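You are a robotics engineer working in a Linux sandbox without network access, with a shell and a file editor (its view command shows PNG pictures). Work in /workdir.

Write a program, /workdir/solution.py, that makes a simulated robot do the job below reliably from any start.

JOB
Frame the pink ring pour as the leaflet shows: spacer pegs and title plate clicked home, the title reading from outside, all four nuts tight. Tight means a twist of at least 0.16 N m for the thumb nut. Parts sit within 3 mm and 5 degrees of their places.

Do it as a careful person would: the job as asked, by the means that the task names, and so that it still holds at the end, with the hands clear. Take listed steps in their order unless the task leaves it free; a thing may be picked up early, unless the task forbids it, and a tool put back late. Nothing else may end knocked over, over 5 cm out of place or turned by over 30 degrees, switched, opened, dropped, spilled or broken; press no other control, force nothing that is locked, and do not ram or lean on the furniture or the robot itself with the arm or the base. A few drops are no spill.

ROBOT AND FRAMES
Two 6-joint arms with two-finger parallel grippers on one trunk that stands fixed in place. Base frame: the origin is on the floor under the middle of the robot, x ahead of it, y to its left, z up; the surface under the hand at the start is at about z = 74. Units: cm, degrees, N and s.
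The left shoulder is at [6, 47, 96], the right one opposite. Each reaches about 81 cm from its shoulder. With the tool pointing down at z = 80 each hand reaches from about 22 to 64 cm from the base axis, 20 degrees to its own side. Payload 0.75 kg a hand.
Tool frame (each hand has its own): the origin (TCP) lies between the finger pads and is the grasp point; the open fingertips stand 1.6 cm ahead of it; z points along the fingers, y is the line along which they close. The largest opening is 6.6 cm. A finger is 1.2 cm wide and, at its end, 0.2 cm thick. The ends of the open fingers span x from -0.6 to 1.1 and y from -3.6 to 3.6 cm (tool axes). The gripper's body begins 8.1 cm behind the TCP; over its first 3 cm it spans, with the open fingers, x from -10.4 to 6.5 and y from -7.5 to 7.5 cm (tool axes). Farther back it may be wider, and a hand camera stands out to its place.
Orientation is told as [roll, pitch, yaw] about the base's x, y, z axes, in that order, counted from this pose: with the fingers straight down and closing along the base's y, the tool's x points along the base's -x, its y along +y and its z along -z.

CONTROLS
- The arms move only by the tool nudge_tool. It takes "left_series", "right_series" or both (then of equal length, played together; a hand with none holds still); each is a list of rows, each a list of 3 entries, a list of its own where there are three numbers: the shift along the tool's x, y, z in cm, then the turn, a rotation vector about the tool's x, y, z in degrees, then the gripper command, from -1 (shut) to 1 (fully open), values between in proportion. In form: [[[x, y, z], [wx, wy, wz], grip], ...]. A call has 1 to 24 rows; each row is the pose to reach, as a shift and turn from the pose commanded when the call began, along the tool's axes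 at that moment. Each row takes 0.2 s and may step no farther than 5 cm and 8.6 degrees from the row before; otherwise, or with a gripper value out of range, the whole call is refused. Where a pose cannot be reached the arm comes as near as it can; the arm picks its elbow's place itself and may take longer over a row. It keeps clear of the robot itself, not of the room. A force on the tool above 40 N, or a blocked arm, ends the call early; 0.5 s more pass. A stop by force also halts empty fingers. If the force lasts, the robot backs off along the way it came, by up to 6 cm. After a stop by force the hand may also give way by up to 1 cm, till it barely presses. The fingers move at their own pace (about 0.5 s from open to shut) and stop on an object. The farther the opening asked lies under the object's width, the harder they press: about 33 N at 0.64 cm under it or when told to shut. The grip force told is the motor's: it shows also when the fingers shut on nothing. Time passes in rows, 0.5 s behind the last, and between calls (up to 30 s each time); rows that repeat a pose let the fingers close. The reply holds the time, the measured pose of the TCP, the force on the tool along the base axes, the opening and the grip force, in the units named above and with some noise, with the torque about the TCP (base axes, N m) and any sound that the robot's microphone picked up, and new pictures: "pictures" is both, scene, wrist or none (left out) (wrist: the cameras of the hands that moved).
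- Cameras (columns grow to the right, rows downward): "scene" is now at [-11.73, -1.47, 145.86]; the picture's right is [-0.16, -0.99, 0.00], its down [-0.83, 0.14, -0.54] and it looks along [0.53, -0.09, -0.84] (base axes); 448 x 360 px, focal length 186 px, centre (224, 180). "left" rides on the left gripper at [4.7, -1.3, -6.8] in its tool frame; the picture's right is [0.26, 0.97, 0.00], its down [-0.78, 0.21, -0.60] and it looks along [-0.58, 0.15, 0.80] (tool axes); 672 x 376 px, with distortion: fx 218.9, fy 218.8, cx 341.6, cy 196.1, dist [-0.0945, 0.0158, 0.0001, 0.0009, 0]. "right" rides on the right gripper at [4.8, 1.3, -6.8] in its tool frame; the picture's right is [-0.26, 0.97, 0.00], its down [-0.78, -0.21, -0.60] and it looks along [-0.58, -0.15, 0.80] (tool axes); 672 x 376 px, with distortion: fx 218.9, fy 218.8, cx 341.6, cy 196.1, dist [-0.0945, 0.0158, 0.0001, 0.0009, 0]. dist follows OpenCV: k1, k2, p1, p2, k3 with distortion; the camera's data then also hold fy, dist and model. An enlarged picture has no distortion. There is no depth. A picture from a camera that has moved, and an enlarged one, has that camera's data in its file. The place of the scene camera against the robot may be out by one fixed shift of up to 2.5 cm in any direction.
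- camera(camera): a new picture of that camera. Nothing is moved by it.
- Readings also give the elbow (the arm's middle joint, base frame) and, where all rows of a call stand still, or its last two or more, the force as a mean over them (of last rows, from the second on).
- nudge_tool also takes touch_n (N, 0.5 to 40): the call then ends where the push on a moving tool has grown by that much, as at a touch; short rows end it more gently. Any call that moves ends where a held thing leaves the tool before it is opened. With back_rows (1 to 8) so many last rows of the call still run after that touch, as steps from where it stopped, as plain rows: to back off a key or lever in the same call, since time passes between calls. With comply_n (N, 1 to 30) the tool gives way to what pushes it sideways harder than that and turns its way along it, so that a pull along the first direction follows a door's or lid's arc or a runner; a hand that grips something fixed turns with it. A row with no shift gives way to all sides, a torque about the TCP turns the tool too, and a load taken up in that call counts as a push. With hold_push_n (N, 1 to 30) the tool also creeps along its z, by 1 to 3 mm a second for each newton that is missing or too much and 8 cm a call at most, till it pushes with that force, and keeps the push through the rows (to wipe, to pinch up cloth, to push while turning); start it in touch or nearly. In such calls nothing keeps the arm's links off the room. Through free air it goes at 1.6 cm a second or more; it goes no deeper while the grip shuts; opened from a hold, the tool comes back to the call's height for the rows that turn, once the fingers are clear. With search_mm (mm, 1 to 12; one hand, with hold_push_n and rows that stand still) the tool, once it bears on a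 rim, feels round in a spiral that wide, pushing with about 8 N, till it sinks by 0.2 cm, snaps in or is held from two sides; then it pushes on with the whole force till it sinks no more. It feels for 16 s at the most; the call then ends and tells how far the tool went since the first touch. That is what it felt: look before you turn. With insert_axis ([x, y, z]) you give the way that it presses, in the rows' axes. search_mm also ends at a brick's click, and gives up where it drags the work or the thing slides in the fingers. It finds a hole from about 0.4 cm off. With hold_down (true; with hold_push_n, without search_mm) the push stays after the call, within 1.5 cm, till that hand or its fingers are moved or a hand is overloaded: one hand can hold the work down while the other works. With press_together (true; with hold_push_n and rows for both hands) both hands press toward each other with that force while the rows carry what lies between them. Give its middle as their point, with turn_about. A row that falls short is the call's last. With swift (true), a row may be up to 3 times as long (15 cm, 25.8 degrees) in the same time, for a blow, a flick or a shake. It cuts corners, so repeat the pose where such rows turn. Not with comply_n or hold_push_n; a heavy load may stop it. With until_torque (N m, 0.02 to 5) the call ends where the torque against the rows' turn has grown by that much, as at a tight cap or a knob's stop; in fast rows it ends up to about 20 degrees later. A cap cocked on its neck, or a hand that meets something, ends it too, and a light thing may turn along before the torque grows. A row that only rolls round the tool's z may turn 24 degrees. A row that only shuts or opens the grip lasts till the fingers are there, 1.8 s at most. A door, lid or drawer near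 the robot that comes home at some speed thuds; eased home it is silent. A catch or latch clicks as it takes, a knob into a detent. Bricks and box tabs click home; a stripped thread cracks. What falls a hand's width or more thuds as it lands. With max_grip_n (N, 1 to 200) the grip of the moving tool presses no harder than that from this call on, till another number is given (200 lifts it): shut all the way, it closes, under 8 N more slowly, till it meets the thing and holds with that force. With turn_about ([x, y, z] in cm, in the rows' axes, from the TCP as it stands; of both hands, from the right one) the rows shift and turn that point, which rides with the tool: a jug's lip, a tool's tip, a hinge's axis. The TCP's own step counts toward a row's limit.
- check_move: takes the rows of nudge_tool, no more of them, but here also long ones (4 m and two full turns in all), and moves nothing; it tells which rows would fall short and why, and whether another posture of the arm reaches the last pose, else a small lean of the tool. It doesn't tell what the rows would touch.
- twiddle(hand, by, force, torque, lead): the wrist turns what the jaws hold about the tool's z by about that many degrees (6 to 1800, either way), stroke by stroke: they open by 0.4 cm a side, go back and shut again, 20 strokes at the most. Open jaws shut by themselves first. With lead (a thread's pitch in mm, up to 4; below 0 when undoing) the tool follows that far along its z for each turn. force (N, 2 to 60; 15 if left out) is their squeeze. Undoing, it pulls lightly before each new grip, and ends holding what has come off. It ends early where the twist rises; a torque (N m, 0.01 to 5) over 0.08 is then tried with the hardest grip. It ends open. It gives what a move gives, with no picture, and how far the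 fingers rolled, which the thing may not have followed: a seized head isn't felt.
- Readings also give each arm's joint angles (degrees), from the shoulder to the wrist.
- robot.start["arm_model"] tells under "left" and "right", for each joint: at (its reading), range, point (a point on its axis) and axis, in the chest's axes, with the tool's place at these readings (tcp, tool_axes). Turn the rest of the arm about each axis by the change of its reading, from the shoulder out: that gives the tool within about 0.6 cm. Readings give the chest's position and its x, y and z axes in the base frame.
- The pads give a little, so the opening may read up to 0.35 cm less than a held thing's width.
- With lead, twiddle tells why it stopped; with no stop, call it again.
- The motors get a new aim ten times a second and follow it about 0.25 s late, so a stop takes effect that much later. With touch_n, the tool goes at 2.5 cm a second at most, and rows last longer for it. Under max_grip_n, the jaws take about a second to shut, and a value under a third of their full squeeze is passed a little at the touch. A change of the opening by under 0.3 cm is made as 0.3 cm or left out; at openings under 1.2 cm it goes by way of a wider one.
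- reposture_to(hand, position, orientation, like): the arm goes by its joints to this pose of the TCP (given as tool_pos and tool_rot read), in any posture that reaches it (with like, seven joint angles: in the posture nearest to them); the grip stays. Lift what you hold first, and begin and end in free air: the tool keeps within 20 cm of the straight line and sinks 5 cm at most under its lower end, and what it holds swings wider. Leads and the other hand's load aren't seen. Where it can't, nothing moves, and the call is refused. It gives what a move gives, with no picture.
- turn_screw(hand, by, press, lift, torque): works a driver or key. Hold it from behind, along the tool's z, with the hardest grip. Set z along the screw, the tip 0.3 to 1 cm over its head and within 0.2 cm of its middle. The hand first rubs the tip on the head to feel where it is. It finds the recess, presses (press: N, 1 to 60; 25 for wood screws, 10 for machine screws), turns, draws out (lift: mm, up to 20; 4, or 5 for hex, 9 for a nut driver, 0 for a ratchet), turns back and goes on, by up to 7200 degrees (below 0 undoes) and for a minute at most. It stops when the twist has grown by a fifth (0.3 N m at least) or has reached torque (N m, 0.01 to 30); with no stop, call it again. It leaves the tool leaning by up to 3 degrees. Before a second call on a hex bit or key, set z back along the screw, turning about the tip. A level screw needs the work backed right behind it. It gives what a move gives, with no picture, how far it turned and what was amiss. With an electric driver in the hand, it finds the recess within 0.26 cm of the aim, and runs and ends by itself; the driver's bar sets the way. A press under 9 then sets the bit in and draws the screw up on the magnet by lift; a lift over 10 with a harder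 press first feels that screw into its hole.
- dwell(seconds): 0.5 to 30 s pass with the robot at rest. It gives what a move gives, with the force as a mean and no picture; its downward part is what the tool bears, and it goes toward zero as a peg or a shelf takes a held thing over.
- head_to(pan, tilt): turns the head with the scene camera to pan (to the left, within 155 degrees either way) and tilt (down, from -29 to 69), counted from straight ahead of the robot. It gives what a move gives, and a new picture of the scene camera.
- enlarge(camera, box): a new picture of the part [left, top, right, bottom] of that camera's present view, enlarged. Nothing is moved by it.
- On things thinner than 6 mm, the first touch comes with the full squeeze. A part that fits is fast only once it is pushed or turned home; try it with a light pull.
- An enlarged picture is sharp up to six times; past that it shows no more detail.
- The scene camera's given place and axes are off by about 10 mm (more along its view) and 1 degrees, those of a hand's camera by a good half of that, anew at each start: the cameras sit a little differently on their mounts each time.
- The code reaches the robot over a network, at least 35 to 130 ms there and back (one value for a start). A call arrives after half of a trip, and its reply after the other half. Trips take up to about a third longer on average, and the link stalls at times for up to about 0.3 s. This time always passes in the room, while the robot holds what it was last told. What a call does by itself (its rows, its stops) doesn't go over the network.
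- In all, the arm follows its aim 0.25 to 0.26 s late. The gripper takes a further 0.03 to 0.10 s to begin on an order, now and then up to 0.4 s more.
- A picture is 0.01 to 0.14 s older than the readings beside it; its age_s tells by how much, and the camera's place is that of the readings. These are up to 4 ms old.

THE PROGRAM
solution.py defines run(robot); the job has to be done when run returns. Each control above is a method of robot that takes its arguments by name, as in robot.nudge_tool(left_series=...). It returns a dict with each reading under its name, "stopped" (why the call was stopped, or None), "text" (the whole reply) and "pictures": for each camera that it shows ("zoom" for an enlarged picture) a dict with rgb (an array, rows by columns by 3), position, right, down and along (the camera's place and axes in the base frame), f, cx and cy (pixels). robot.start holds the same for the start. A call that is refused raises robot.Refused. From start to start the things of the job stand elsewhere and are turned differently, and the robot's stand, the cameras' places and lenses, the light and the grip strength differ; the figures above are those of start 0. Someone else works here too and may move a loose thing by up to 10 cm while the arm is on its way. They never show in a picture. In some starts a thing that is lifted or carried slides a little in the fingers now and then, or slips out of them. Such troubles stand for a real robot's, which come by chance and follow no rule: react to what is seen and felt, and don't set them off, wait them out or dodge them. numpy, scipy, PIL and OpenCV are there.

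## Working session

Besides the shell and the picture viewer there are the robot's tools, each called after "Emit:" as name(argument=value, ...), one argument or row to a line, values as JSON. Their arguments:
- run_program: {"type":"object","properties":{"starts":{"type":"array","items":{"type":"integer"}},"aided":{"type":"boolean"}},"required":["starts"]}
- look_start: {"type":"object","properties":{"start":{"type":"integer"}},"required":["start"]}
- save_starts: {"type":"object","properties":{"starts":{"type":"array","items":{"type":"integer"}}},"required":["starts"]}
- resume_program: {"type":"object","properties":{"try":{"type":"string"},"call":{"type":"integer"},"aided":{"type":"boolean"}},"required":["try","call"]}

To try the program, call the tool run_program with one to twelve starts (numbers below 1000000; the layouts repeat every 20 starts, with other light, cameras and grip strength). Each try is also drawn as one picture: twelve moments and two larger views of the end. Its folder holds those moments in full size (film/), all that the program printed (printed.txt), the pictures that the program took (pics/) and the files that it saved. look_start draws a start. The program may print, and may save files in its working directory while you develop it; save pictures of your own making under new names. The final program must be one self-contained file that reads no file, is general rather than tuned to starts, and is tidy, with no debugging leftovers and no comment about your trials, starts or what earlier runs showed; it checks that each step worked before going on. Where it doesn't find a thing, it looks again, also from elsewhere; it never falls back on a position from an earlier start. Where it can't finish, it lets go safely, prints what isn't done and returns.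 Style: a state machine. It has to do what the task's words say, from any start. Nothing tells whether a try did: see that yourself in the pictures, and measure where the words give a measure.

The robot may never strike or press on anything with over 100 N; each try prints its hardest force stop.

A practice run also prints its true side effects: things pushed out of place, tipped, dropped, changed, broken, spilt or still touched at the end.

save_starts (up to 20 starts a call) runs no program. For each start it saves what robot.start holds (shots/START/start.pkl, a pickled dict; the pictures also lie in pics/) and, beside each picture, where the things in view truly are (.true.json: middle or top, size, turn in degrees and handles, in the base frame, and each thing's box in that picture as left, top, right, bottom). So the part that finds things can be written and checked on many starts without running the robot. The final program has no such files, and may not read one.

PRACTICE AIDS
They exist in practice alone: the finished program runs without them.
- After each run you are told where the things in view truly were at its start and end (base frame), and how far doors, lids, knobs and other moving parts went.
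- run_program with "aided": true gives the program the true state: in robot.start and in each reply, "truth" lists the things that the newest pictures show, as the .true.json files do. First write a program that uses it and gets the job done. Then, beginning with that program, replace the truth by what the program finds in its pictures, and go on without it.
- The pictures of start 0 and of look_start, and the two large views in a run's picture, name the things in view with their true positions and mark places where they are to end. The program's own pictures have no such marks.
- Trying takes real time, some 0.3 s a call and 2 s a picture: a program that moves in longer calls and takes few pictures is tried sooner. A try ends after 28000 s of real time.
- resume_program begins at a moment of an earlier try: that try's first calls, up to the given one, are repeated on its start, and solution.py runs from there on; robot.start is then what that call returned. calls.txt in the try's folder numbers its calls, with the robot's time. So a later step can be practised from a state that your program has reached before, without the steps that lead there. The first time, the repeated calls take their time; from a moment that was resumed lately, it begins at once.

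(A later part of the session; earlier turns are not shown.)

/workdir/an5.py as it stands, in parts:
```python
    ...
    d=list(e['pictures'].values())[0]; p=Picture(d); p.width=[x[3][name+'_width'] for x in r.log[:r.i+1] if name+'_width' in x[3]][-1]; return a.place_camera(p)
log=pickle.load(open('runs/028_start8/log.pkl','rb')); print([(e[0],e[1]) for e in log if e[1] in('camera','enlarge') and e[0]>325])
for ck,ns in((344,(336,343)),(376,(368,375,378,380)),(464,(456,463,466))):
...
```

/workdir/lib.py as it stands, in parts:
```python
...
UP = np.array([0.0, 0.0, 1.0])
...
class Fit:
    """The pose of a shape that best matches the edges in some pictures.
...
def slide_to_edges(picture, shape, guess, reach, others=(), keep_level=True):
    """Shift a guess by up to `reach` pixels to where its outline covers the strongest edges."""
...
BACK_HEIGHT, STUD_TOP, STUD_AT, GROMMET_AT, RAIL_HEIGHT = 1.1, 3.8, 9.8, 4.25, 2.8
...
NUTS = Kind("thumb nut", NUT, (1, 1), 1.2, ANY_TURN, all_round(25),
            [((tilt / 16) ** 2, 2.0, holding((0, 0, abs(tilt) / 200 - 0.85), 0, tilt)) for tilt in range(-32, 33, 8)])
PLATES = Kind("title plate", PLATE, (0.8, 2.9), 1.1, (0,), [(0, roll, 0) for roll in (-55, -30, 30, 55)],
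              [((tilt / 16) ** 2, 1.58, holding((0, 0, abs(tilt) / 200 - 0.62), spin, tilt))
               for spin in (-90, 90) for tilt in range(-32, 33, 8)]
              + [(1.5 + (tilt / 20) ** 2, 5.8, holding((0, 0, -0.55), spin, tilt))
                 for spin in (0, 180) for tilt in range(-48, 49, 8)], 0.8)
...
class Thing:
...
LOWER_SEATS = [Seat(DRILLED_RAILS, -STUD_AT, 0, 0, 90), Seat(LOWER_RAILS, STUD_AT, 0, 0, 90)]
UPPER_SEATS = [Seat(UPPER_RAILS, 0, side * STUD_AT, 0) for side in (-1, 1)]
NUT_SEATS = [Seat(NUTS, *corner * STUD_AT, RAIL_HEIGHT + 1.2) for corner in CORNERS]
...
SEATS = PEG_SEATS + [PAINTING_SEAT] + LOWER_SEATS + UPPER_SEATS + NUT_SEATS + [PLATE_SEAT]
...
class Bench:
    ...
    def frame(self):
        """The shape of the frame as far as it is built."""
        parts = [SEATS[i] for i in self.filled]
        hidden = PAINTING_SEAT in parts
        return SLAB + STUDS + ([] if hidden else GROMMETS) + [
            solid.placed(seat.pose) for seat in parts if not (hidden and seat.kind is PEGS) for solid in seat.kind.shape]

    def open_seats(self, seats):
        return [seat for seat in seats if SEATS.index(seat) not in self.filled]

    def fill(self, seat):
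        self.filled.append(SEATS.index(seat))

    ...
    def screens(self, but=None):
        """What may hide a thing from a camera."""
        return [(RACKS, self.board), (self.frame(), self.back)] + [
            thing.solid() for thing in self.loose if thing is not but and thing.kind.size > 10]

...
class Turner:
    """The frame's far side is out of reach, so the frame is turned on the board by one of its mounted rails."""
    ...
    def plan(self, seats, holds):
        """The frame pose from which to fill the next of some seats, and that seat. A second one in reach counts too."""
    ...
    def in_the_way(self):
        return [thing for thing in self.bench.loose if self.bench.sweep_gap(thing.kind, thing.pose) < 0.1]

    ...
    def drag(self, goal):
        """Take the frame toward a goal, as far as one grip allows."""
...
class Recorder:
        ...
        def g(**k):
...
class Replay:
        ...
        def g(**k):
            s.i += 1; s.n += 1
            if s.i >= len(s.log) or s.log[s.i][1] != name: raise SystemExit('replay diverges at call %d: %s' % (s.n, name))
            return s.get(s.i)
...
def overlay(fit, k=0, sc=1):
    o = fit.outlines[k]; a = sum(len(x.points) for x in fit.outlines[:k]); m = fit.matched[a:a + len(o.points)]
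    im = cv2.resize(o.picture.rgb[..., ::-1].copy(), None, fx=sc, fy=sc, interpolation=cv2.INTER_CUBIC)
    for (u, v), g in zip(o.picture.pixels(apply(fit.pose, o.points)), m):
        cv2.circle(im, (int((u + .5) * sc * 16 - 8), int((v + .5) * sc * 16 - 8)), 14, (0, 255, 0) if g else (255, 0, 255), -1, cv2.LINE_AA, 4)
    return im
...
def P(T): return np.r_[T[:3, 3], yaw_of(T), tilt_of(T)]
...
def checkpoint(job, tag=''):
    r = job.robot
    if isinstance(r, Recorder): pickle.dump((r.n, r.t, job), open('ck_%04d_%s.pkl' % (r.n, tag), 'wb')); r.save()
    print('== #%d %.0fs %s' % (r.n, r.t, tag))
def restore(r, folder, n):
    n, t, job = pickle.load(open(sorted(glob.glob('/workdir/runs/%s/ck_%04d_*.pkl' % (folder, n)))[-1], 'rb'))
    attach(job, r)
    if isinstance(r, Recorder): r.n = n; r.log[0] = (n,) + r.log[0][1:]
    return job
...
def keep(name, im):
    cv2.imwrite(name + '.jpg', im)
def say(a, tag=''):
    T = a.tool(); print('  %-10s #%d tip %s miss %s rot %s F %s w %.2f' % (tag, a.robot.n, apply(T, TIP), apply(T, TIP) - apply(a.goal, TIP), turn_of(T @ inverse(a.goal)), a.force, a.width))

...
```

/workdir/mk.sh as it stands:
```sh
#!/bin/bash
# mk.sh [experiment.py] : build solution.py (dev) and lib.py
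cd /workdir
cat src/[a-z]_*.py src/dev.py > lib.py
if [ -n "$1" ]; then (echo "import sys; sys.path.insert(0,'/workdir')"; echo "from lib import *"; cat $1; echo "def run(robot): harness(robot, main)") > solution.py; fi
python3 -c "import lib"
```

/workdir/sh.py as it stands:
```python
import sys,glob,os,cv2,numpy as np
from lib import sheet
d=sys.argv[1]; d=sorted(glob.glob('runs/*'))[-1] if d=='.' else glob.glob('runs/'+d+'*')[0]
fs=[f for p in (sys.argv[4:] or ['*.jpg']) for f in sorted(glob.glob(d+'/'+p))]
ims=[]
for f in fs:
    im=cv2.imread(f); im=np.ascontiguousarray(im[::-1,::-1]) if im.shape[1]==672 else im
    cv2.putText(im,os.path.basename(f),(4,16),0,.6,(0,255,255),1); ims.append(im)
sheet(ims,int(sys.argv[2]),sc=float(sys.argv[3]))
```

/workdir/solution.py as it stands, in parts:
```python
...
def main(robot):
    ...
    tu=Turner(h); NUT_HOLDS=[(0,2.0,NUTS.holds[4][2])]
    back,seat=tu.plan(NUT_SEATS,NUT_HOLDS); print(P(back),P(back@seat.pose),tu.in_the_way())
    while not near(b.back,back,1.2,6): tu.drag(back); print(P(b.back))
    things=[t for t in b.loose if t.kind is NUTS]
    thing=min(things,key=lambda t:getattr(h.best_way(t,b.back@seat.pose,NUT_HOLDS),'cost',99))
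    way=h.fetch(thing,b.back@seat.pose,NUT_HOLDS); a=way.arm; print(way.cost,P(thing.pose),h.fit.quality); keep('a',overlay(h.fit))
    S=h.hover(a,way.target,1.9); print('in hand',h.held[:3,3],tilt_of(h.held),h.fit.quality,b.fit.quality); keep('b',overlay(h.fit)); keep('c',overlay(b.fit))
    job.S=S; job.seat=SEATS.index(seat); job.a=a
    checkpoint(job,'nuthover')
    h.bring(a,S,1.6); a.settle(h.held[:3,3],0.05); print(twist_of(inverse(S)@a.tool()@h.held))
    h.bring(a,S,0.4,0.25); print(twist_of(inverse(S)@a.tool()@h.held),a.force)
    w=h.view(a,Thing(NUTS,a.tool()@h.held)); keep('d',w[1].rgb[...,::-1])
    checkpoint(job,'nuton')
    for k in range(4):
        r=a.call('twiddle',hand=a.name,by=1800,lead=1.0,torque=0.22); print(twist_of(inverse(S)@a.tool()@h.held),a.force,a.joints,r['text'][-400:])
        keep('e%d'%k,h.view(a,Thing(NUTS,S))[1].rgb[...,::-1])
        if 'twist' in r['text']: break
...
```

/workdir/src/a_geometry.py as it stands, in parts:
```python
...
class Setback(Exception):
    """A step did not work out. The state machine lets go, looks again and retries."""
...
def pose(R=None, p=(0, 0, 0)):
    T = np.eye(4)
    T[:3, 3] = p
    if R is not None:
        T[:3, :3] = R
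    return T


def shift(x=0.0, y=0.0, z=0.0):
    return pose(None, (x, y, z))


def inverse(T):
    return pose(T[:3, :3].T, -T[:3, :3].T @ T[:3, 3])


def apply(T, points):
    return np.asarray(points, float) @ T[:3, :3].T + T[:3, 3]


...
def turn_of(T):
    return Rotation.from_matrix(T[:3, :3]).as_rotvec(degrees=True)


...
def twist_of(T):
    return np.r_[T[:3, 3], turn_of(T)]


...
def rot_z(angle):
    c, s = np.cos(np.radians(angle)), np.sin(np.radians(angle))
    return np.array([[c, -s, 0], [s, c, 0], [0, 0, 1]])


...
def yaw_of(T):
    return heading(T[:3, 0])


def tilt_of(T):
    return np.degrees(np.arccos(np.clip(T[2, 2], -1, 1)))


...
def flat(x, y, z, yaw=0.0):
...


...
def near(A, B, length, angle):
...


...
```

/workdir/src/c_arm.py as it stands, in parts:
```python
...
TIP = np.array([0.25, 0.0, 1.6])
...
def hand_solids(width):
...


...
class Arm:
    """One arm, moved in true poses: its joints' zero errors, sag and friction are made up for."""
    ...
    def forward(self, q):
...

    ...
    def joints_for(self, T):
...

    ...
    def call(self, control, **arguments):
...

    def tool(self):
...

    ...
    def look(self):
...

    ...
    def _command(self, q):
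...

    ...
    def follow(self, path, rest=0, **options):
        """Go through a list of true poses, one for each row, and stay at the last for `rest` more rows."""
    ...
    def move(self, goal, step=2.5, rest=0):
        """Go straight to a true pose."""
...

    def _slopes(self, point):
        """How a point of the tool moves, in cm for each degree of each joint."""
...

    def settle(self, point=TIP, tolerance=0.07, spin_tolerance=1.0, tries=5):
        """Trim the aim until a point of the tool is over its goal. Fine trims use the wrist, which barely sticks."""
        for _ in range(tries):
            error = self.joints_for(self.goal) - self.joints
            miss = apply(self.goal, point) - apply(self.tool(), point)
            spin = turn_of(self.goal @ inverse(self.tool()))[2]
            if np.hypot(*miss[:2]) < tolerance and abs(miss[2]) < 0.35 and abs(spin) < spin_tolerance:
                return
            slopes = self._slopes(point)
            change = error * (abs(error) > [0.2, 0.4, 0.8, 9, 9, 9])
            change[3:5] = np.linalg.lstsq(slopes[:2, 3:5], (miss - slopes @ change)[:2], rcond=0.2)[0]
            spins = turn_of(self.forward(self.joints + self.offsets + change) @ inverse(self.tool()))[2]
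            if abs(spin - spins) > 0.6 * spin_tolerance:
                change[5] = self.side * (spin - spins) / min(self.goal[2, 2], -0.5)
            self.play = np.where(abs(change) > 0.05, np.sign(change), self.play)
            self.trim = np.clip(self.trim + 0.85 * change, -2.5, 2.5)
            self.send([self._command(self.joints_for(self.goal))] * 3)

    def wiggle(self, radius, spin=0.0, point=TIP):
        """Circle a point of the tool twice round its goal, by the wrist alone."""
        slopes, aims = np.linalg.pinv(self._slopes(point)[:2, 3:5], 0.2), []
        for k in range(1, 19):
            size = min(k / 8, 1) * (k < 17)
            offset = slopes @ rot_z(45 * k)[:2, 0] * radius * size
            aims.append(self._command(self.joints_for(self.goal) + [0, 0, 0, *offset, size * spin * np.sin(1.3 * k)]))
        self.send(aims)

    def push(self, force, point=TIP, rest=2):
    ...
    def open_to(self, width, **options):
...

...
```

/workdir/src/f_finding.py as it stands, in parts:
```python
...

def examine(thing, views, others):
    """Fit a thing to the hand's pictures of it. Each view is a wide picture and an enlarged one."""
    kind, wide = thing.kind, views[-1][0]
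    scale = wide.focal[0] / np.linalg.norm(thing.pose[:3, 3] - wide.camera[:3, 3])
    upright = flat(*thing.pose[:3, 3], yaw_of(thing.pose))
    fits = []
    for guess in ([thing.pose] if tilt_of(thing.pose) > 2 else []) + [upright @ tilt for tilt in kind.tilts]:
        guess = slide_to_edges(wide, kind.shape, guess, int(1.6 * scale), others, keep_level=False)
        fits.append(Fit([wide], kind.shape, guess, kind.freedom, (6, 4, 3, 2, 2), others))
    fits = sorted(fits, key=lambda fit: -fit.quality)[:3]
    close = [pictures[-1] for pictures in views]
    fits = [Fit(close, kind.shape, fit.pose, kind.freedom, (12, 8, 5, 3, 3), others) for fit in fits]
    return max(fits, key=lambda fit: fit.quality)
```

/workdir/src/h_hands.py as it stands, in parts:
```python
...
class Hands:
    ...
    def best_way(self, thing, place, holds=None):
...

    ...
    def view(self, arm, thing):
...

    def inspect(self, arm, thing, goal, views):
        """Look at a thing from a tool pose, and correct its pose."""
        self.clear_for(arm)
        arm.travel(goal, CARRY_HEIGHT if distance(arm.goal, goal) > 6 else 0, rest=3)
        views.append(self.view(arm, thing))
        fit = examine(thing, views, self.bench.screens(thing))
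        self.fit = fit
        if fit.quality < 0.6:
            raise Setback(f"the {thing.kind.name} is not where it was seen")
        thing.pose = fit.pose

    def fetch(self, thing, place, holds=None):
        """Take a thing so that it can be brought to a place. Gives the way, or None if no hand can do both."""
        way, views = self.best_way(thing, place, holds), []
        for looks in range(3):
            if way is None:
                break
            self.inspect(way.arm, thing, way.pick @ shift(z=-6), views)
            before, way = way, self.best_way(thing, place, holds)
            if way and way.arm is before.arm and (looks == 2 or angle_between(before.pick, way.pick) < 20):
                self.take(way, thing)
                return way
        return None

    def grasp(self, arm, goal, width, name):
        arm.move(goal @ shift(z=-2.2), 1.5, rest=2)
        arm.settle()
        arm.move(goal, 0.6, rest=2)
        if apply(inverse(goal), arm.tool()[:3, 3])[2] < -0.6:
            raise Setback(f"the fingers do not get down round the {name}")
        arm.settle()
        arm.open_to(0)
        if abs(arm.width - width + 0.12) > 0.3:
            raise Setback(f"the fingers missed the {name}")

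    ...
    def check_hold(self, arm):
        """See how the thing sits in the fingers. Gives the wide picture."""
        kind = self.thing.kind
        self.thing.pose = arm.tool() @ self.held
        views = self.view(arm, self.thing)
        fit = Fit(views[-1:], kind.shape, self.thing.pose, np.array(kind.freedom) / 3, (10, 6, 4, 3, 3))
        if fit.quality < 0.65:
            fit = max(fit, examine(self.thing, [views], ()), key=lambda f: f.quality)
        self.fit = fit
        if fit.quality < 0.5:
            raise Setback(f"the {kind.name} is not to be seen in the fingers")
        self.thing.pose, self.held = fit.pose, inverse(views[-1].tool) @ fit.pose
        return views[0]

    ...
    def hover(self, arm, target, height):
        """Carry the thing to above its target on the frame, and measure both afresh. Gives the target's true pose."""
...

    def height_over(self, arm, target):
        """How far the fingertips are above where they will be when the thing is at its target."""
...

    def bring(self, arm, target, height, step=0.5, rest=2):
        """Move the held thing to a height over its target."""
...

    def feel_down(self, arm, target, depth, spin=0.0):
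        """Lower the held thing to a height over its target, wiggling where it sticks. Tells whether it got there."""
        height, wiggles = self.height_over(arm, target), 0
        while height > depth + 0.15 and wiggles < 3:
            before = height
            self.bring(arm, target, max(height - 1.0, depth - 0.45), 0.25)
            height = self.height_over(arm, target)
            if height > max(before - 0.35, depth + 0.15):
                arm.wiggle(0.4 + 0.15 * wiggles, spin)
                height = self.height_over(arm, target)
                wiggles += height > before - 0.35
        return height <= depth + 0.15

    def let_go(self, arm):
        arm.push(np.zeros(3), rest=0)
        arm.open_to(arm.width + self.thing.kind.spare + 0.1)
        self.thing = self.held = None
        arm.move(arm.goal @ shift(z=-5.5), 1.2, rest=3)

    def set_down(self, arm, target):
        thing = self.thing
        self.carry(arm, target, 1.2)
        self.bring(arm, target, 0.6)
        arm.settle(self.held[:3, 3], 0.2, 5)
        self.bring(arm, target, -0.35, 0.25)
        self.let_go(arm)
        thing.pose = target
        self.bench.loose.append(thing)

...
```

View /workdir/v/a.png

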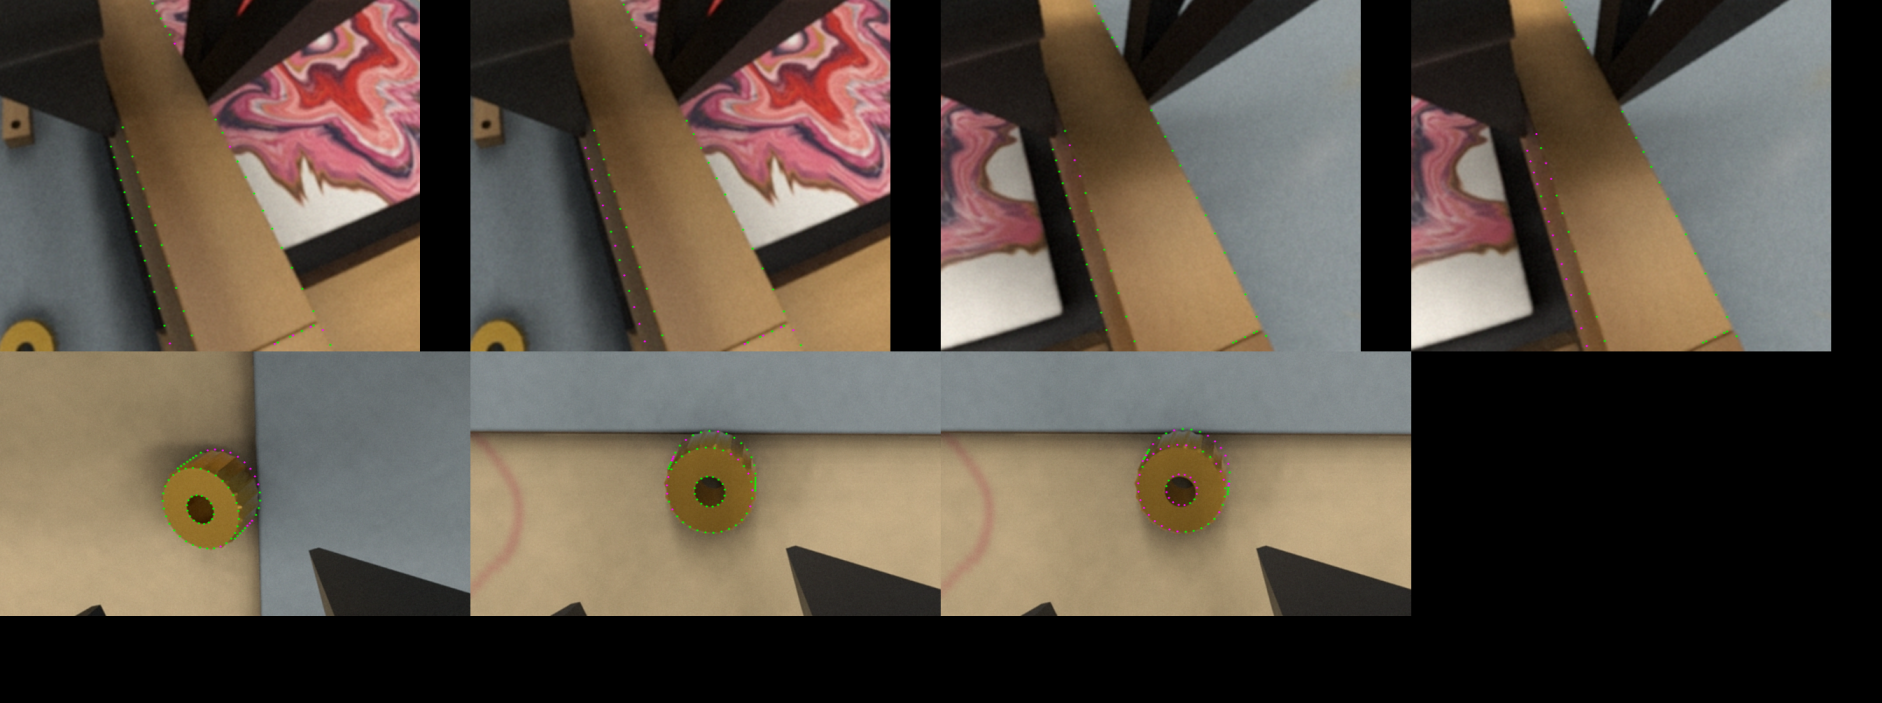

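```bash
cd /workdir; python3 - <<'E'
p='src/c_arm.py'; s=open(p).read()
a=s.index("    def settle(self"); b=s.index("    def wiggle(self")
s=s[:a]+'''    def _steer(self, point, miss, spin):
        """Trim the aim against a miss of a point of the tool. It uses the wrist, which barely sticks."""
        slopes, change = self._slopes(point), np.zeros(6)
        error = self.joints_for(self.goal)[0] - self.joints[0]
        change[0] = error * (abs(error) > 0.25)
        change[3:5] = np.linalg.lstsq(slopes[:, 3:5], miss - slopes @ change, rcond=0.2)[0]
        spin -= turn_of(self.forward(self.joints + self.offsets + change) @ inverse(self.tool()))[2]
        change[5] = self.side * spin / min(self.goal[2, 2], -0.5)
        self.play = np.where(abs(change) > 0.08, np.sign(change), self.play)
        self.trim = np.clip(self.trim + 0.8 * change, -2.5, 2.5)

    def line_up(self, goal, point=TIP, axis=UP, tolerance=0.06, spin_tolerance=1.5):
        """Come down an axis to a pose in small steps, steering a point of the tool. Tells how far above it ended.

        The arm never goes back up, so the friction in its big joints keeps its direction.
        """
        lift = (apply(self.goal, point) - apply(goal, point)) @ axis
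        for _ in range(10):
            miss = apply(goal, point) - apply(self.tool(), point)
            above, spin = -miss @ axis, turn_of(goal @ inverse(self.tool()))[2]
            miss += above * axis
            on_line = np.linalg.norm(miss) < tolerance and abs(spin) < spin_tolerance
            if (on_line and above < 0.12) or lift < -0.8:
                break
            if above > 0.12:
                lift -= min(above, max(0.3, above / 2))
            if not on_line:
                self._steer(point, miss, spin)
            self.follow([shift(*lift * axis) @ goal], rest=2)
        return (apply(self.tool(), point) - apply(goal, point)) @ axis

'''+s[b:]
s=s.replace('''    def wiggle(self, radius, spin=0.0, point=TIP):
        """Circle a point of the tool twice round its goal, by the wrist alone."""
        slopes, aims = np.linalg.pinv(self._slopes(point)[:2, 3:5], 0.2), []
        for k in range(1, 19):
            size = min(k / 8, 1) * (k < 17)
            offset = slopes @ rot_z(45 * k)[:2, 0] * radius * size
            aims.append(self._command(self.joints_for(self.goal) + [0, 0, 0, *offset, size * spin * np.sin(1.3 * k)]))
        self.send(aims)
''','''    def wiggle(self, radius):
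        """Circle the fingertips twice round their goal, by the wrist alone."""
        slopes, q = np.linalg.pinv(self._slopes(TIP)[:2, 3:5], 0.2), self.joints_for(self.goal)
        offsets = [slopes @ rot_z(45 * k)[:2, 0] * radius * min(k / 6, 1) * (k < 17) for k in range(1, 19)]
        self.send([self._command(q + [0, 0, 0, *offset, 0]) for offset in offsets])
''')
open(p,'w').write(s)

p='src/f_finding.py'; s=open(p).read()
a=s.index("def examine(")
s=s[:a]+'''def examine(thing, view, others):
    """Fit a thing to a hand's view of it: a wide picture and, for a small thing, an enlarged one."""
    kind, wide = thing.kind, view[0]
    scale = wide.focal[0] / np.linalg.norm(thing.pose[:3, 3] - wide.camera[:3, 3])
    upright = flat(*thing.pose[:3, 3], yaw_of(thing.pose))
    fits = []
    for guess in ([thing.pose] if tilt_of(thing.pose) > 2 else []) + [upright @ tilt for tilt in kind.tilts]:
        guess = slide_to_edges(wide, kind.shape, guess, int(1.6 * scale), others, keep_level=False)
        fits.append(Fit([wide], kind.shape, guess, kind.freedom, (6, 4, 3, 2, 2), others))
    fits = sorted(fits, key=lambda fit: -fit.quality)[:3]
    fits = [Fit(view[-1:], kind.shape, fit.pose, kind.freedom, (12, 8, 5, 3, 3), others) for fit in fits]
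    return max(fits, key=lambda fit: fit.quality)


'''
open(p,'w').write(s)

p='src/h_hands.py'; s=open(p).read()
s=s.replace("def inspect(self, arm, thing, goal, views):","def inspect(self, arm, thing, goal):").replace('''        views.append(self.view(arm, thing))
        fit = examine(thing, views, self.bench.screens(thing))''','''        fit = examine(thing, self.view(arm, thing), self.bench.screens(thing))''')
s=s.replace("way, views = self.best_way(thing, place, holds), []","way = self.best_way(thing, place, holds)").replace("shift(z=-6), views)","shift(z=-6))").replace("examine(self.thing, [views], ())","examine(self.thing, views, ())")
a=s.index("        arm.move(goal @ shift(z=-2.2)"); b=s.index("        arm.open_to(0)")
s=s[:a]+'''        arm.move(goal @ shift(z=-1.7), 1.2, rest=2)
        if arm.line_up(goal, axis=-goal[:3, 2], tolerance=0.12, spin_tolerance=2) > 0.45:
            raise Setback(f"the fingers do not get down round the {name}")
'''+s[b:]
a=s.index("    def feel_down"); b=s.index("    def let_go")
s=s[:a]+'''    def line_up(self, arm, target, height, point=(0, 0, 0), spin_tolerance=1.5):
        """Ease the held thing down to a height over its target, with one point of it right over its place."""
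        self.bring(arm, target, max(self.height_over(arm, target) - 0.35, height + 0.3))
        arm.line_up(target @ shift(z=height) @ inverse(self.held), apply(self.held, point), spin_tolerance=spin_tolerance)

    def slide_down(self, arm, target):
        """Slide the held thing down to its target, wiggling where it sticks. Tells whether it got there."""
        height, wiggles = self.height_over(arm, target), 0
        while height > 0.15 and wiggles < 3:
            before = height
            self.bring(arm, target, max(height - 1.0, -0.45), 0.25)
            if self.height_over(arm, target) > max(before - 0.35, 0.15):
                arm.wiggle(0.25 + 0.1 * wiggles)
            height = self.height_over(arm, target)
            wiggles += height > before - 0.35
        return height <= 0.15

'''+s[b:]
s=s.replace('''        self.bring(arm, target, 0.6)
        arm.settle(self.held[:3, 3], 0.2, 5)
''','''        self.line_up(arm, target, 0.2, spin_tolerance=5)
''')
open(p,'w').write(s)
E
cat > x1.py <<'E'
def rail(job,seat,tag):
    b,h=job.bench,job.hands
    thing=min([t for t in b.loose if t.kind is seat.kind],key=lambda t:-t.pose[1,3])
    way=h.fetch(thing,b.back@seat.pose); a=way.arm; print('way',way.cost,a.name,twist_of(inverse(thing.pose)@way.pick@shift(*TIP)),h.fit.quality); say(a,'taken')
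    low=seat.kind.shape[1].low[2]; top=STUD_TOP-low; local=inverse(b.back)@way.target
    def ends(S,T): return (apply(inverse(S)@T,[(-9.8,0,low),(9.8,0,low)])-[(-9.8,0,low),(9.8,0,low)]).ravel()
    for k in range(3):
        h0=h.held; S=h.hover(a,b.back@local,top+1.3); print('inhand',twist_of(inverse(h0)@h.held),h.fit.quality,b.fit.quality,'frame',twist_of(inverse(b.back)@b.seen_back))
        old=Arm.send
        def send(a,aims,**k): old(a,aims,**k); print('  n',len(aims),ends(S,a.tool()@h.held),a.force)
        Arm.send=send
        h.line_up(a,S,top+.25,(0,0,low),0.25)
        o=job.overview.look(b.back,(-13,-13),(16,13)); o.blockers=[(hand_solids(a.width),a.tool())]
        f=Fit([o],thing.kind.shape,a.tool()@h.held,(1,1,.1,1,1,3),(12,8,5,3,2)); g=Fit([o],b.frame(),b.back,(1,1,.05,.3,.3,2),others=[(thing.kind.shape,f.pose)])
        print('   head',ends(g.pose@local,f.pose),f.quality,g.quality)
        h.bring(a,S,top-.8,.2)
        ok=h.height_over(a,S)<top-.35 and h.slide_down(a,S); print(ok)
        Arm.send=old
        if ok: break
    h.let_go(a); b.fill(seat)
    w=a.look(); f=Fit([w],thing.kind.shape,S,(.3,.3,.3,3,3,3)); print('seated',ends(S,f.pose),f.quality)
    checkpoint(job,tag)
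def main(robot):
    job=restore(robot,'028_start8',326); b,h=job.bench,job.hands; tu=Turner(h)
    for t in b.loose:
        if t.kind is PLATES: t.pose=t.pose@flat(0,0,0,90)
    for i,group in enumerate((LOWER_SEATS,UPPER_SEATS,UPPER_SEATS)):
        seats=b.open_seats(group); back,seat=tu.plan(seats,seats[0].kind.holds); print(P(back),[t.kind.name for t in tu.in_the_way()])
        while not near(b.back,back,1.2,6): tu.drag(back); print(P(b.back))
        rail(job,seat,'r%d'%(i+2))
    NUT_HOLDS=[(0,2.0,NUTS.holds[4][2])]
    back,seat=tu.plan(NUT_SEATS,NUT_HOLDS); print(P(back),P(back@seat.pose),tu.in_the_way())
    while not near(b.back,back,1.2,6): tu.drag(back); print(P(b.back))
    things=[t for t in b.loose if t.kind is NUTS]
    thing=min(things,key=lambda t:getattr(h.best_way(t,b.back@seat.pose,NUT_HOLDS),'cost',99))
    way=h.fetch(thing,b.back@seat.pose,NUT_HOLDS); a=way.arm; print(way.cost,P(thing.pose),h.fit.quality); keep('a',overlay(h.fit))
    S=h.hover(a,way.target,2.2); print('in hand',h.held[:3,3],tilt_of(h.held),h.fit.quality,b.fit.quality); keep('b',overlay(h.fit)); keep('c',overlay(b.fit))
    job.S=S; job.seat=SEATS.index(seat); job.a=a
    checkpoint(job,'nuthover')
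    h.line_up(a,S,1.25,(0,0,-1.2)); print(twist_of(inverse(S)@a.tool()@h.held))
    h.bring(a,S,0.3,0.2); print(twist_of(inverse(S)@a.tool()@h.held),a.force)
    w=h.view(a,Thing(NUTS,a.tool()@h.held)); keep('d',w[1].rgb[...,::-1])
    checkpoint(job,'nuton')
    for k in range(4):
        r=a.call('twiddle',hand=a.name,by=1800,lead=1.0,torque=0.22); print(twist_of(inverse(S)@a.tool()@h.held),a.force,a.joints)
        keep('e%d'%k,h.view(a,Thing(NUTS,S))[1].rgb[...,::-1])
        if 'twist' in r['text']: break
E
./mk.sh x1.py
```

```text
(no output)
```

Emit:
resume_program(
  try="028_start8",
  call=326,
)

```text
start 8: the program ran to its end; ended at 874 s after 155 calls; force stops 0; side effects: frame rail1 is still touched; frame rail3 is still touched; picture: runs/030_start8/film.png
truly, at the start (base frame, cm): frame back middle [46.8, 4.0, 77.0], turned -90.0 degrees; pink ring pour middle [49.7, 27.5, 77.9], turned -90.0 degrees; drilled rail middle [48.8, -23.2, 76.0], turned -180.0 degrees; plain rail middle [48.8, -12.0, 76.0], turned -180.0 degrees; plain rail middle [48.8, -17.6, 76.0], turned -180.0 degrees; plain rail middle [48.8, -28.8, 76.0], turned -180.0 degrees; spacer peg middle [38.8, 40.3, 75.9], turned 105.0 degrees; spacer peg middle [29.3, 35.3, 75.9], turned -41.0 degrees; spacer peg middle [33.0, 42.8, 75.3], turned 115.0 degrees; spacer peg middle [32.2, 28.5, 75.9], turned -66.0 degrees; thumb nut middle [31.4, -6.6, 75.2], turned -82.0 degrees; thumb nut middle [40.1, -35.0, 74.9], turned 0.0 degrees; thumb nut middle [30.7, -34.9, 74.9], turned 126.0 degrees; thumb nut middle [29.5, -26.8, 75.2], turned 148.0 degrees; title plate middle [31.3, 11.2, 75.1], turned 88.0 degrees; framing work board middle [45.0, 4.0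, 75.5], turned -90.0 degrees
truly, at the end (base frame, cm): frame back middle [43.8, 0.1, 77.0], turned 90.0 degrees; pink ring pour middle [43.8, 0.1, 77.4], turned 90.0 degrees; drilled rail middle [53.7, 0.1, 77.1], turned 90.0 degrees; plain rail middle [34.0, 0.2, 77.1], turned 89.0 degrees; plain rail middle [44.0, 10.0, 77.1], turned 180.0 degrees; plain rail middle [43.7, -9.6, 77.1], turned 180.0 degrees; thumb nut middle [31.4, -6.6, 75.2], turned -82.0 degrees; thumb nut middle [34.0, -9.6, 79.6], turned 75.0 degrees; thumb nut middle [30.7, -35.0, 74.9], turned 125.0 degrees; title plate middle [31.3, 11.2, 75.1], turned 88.0 degrees; framing work board middle [45.0, 4.0, 75.5], turned -90.0 degrees
```

```bash
cd /workdir; sed 's/  */ /g' $(ls -d runs/* | tail -1)/out.txt; python3 sh.py . 4 0.7
```

```text
[ 46.37 2.27 75.65 -87.21 0. ] []
way 3.596984433522211 right [ -2.5 0. 1.85 0. 180. 0. ] 0.8524590163934426
 taken #336 tip [ 46.13 -12.46 77.71] miss [-0.05 -0.02 -0.38] rot [-0.2 0.23 -0.1 ] F [-0.1 0.2 -5. ] w 2.32
inhand [-0.07 -0.02 0.22 -0.45 1.1 0.15] 0.9655172413793104 0.9354838709677419 frame [ 0. 0. -0.07 -0.03 0.09 0. ]
 n 3 [-0.19 -0.05 4.8 -0.19 -0.08 4.73] [ 4.3 5.8 -2.5]
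 n 3 [-0.01 -0.02 4.69 -0.01 0.03 4.78] [-0.6 -1.3 0.8]
 n 3 [0.07 0.05 4.3 0.07 0.1 4.46] [0.3 0.5 0.8]
 n 3 [-0. -0.04 3.96 -0. 0.02 4.05] [-1.3 -1.1 1. ]
 head [ 0.17 -0.16 3.72 0.17 0.05 3.88] 0.9358974358974359 0.9312406576980568
 n 7 [-0.06 -0.02 2.87 -0.06 -0.06 2.86] [-2.7 -3.3 0.9]
 n 7 [0.04 0.07 1.93 0.04 0.05 1.95] [0.2 0.4 1.6]
 n 6 [0.03 0.08 0.93 0.03 0.04 0.95] [-0.3 -1. 1.3]
 n 6 [ 0. 0.04 -0.02 0. 0.01 -0.04] [-1.4 -1.3 4. ]
True
seated [ 0.08 -0.18 -0.19 0.08 -0.13 0.05] 0.9512195121951219
== #351 502s r2
[ 46.43 2.18 75.65 -86.71 0. ] []
way 2.939297194037118 right [ -2.5 -0. 1.85 0. 180. 0. ] 0.9465648854961832
 taken #360 tip [ 46.01 -18.12 77.96] miss [-0.17 -0.1 -0.14] rot [-0.27 0.6 0.02] F [-0.3 0.5 -4.8] w 2.32
inhand [-0.06 0.07 0.12 2.38 0.52 0.47] 0.8923076923076924 0.7923076923076923 frame [ 0. 0. 0.05 -0.11 0.43 0. ]
 n 3 [-0.05 -0.13 3.28 -0.05 -0.04 3.22] [ 6.4 8.2 -1.5]
 n 3 [ 0.1 0.01 3.12 0.1 -0.07 3.2 ] [1.4 2. 0.3]
 n 3 [-0.02 0.08 2.85 -0.02 0. 2.83] [-0.5 -2.4 0.9]
 n 3 [-0. 0.08 2.73 -0. 0. 2.71] [0. 1.4 1. ]
 head [-0.08 -0.09 2.54 -0.08 0.02 2.87] 0.8475836431226765 0.6137281292059219
 n 8 [ 0.04 0.04 1.61 0.04 -0.02 1.6 ] [0.6 0.5 0.2]
 n 6 [-0.05 0.08 0.57 -0.05 0.07 0.52] [-0.6 -1.4 1.4]
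 n 7 [-0.04 0.06 -0.07 -0.04 0.06 -0.12] [-3.1 -3.6 6.6]
True
seated [ 0.01 0.01 0.01 0.01 -0.03 -0.04] 0.8470588235294118
== #374 534s r3
[ 44.37 0.46 75.65 179.87 0. ] []
[ 44.02 -0.08 75.65 -179.79 0. ]
way 2.0035045570899377 right [ -2.5 -0. 1.85 0. 180. 0. ] 0.9565217391304348
 taken #404 tip [ 46.06 -29.43 78.03] miss [-0.04 -0.15 -0.01] rot [-0.58 0.36 -0.2 ] F [-0.4 0.3 -4.9] w 2.30
inhand [ 0.12 0.03 0.86 -6.65 0.99 0.61] 0.9833333333333333 0.9024390243902439 frame [ 0. 0. -0.01 0.1 -0.09 0. ]
 n 4 [-0.06 -0.01 4.17 -0.06 -0.01 4.13] [ 5.2 6. -3.5]
 n 3 [-0.19 0.04 3.54 -0.19 0.07 3.42] [-0.3 0. 1.9]
 n 3 [ 0.13 -0.06 3.08 0.13 0.03 3.26] [1.6 1. 2.1]
 n 3 [ 0.08 -0.07 2.88 0.07 -0.19 2.93] [-2.7 -2.2 3.3]
 n 3 [0.05 0.16 2.61 0.05 0.01 2.6 ] [-2.1 -0.5 1.7]
 n 3 [0.01 0.14 2.58 0.01 0.09 2.52] [-2.7 -0.9 1. ]
 n 3 [0.01 0.14 2.55 0.01 0.09 2.49] [0. 1.1 1. ]
 n 3 [0.02 0.12 2.54 0.02 0.04 2.52] [-1.4 1.5 1.3]
 n 3 [0.02 0.11 2.54 0.02 0.06 2.52] [1.3 3.3 1.7]
 n 3 [0.01 0.11 2.53 0.01 0.06 2.51] [1.3 2.6 0.9]
 n 3 [0.01 0.08 2.52 0.01 0.07 2.49] [3.6 5.9 1.2]
 head [-0.55 -0.03 2.62 -0.55 -0.08 2.43] 0.5584415584415584 0.9035846724351051
 n 7 [0.02 0.12 2.09 0.02 0.15 2.14] [-0.1 3. 2.9]
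False
inhand [-0. 0.01 0.03 0.12 -0.04 -0.14] 0.9836065573770492 0.879746835443038 frame [ 0. 0. -0.08 -0.03 -0.1 -0. ]
 n 3 [ 0.08 -0.01 3.44 0.08 0.02 3.4 ] [-0.5 -0.1 0.9]
 n 3 [ 0.14 0.03 3.1 0.14 -0. 3.17] [2.1 1.8 3.6]
 n 3 [ 0.11 0.07 3.03 0.11 -0.03 3.03] [1.3 0.4 3.7]
 n 3 [ 0.04 -0.06 2.62 0.04 -0.09 2.51] [0.7 0.1 2.9]
 n 3 [ 0.04 -0.04 2.61 0.04 -0.1 2.5 ] [ 0.5 -0.3 3.1]
 n 3 [ 0.04 -0.01 2.59 0.04 -0.07 2.41] [0.6 0. 2.2]
 head [-0.33 -0.15 2.56 -0.33 0.03 2.26] 0.5424836601307189 0.8839712918660287
 n 7 [0.05 0.04 2.32 0.05 0.02 2.14] [-1.6 -2. 9.3]
False
inhand [-0. 0.03 0.01 -0.24 0.47 0.48] 0.9830508474576272 0.8633540372670807 frame [ 0. 0. -0.09 0.02 -0.07 0. ]
 n 3 [ 0.26 0.07 3.3 0.26 -0. 3.37] [-0.6 -0.4 2.8]
 n 3 [ 0.06 0.04 2.93 0.06 -0.03 2.9 ] [0.1 0.1 1. ]
 n 3 [ 0.01 0.04 2.67 0.01 -0.03 2.57] [1.7 0.2 0.9]
 head [ 0.13 0.07 2.76 0.12 -0.24 2.41] 0.3716216216216216 0.8317191283292978
 n 8 [0.02 0.02 1.8 0.02 0.07 1.69] [-0.7 -0.7 3.4]
 n 6 [0.08 0.07 1.32 0.08 0.13 1.24] [-0.7 -1.9 7.4]
 n 4 [0.1 0.08 1.31 0.1 0.17 1.23] [-3.2 -5.1 13.1]
 n 18 [0.13 0.06 1.26 0.13 0.19 1.28] [-1.4 -3.9 15.3]
 n 3 [0.14 0.06 1.26 0.14 0.19 1.28] [-1.7 -4.1 15.8]
 n 18 [0.15 0.05 1.2 0.15 0.26 1.3 ] [ 0.4 -2.1 14.1]
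 n 3 [0.16 0.05 1.2 0.16 0.26 1.3 ] [ 0.6 -2. 14.5]
 n 18 [0.19 0.04 1.14 0.19 0.28 1.23] [-1.8 -4.1 13.5]
False
seated [-0.03 -0.09 0.77 -0.03 -0.39 0.4 ] 0.6938775510204082
== #447 650s r4
[ 43.83 -0.11 75.65 179.9 0. ] [ 34.01 -9.89 79.65 179.9 0. ] []
3.6649639541572427 [ 39.79 -35.58 75.23 -3.96 17.1 ] 0.9473684210526315
in hand [ 0.21 -0.06 0.9 ] 177.5952776336327 0.7959183673469388 0.7272727272727273
== #463 675s nuthover
[ 0.03 -0.03 1.15 -0.26 -0.19 -0.08]
[ 0.04 -0.1 0.44 -0.26 -0.1 0.04] [ 0.2 -1.3 6.5]
== #469 681s nuton
 #470 744s twiddle: fingers rolled: 161.0 | strokes: 3 | stopped: the grip shut on nothing
[ 0.39 -0.09 -0.5 -5.13 4.93 -179.28] [-1.6 -0.6 4.1] [ 53.67 35.12 88.92 0.44 57.3 174.03]
 #473 746s twiddle: fingers rolled: 0.0 | strokes: 0 | stopped: the jaws are shut, and hold nothing
[ 0.35 -0.09 -0.46 -4.33 4.94 -179.21] [-5.3 -4.8 1.9] [ 53.39 35.13 88.82 1.02 57.46 173.35]
 #476 806s twiddle: fingers rolled: 161.0 | strokes: 3
[ 0.15 -0.33 -0.45 2.75 -6.37 179.2 ] [-1.4 -1.9 0.5] [ 52.79 36.13 86.91 2.07 59.35 173.53]
 #479 874s twiddle: fingers rolled: 160.0 | strokes: 2 | stopped: the grip shut on nothing
[-0.2 0.32 -2.03 2.75 -2.73 -6.76] [ 0.3 -1.4 4. ] [52.35 37.91 87.24 2.26 57.77 -1.05]
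```

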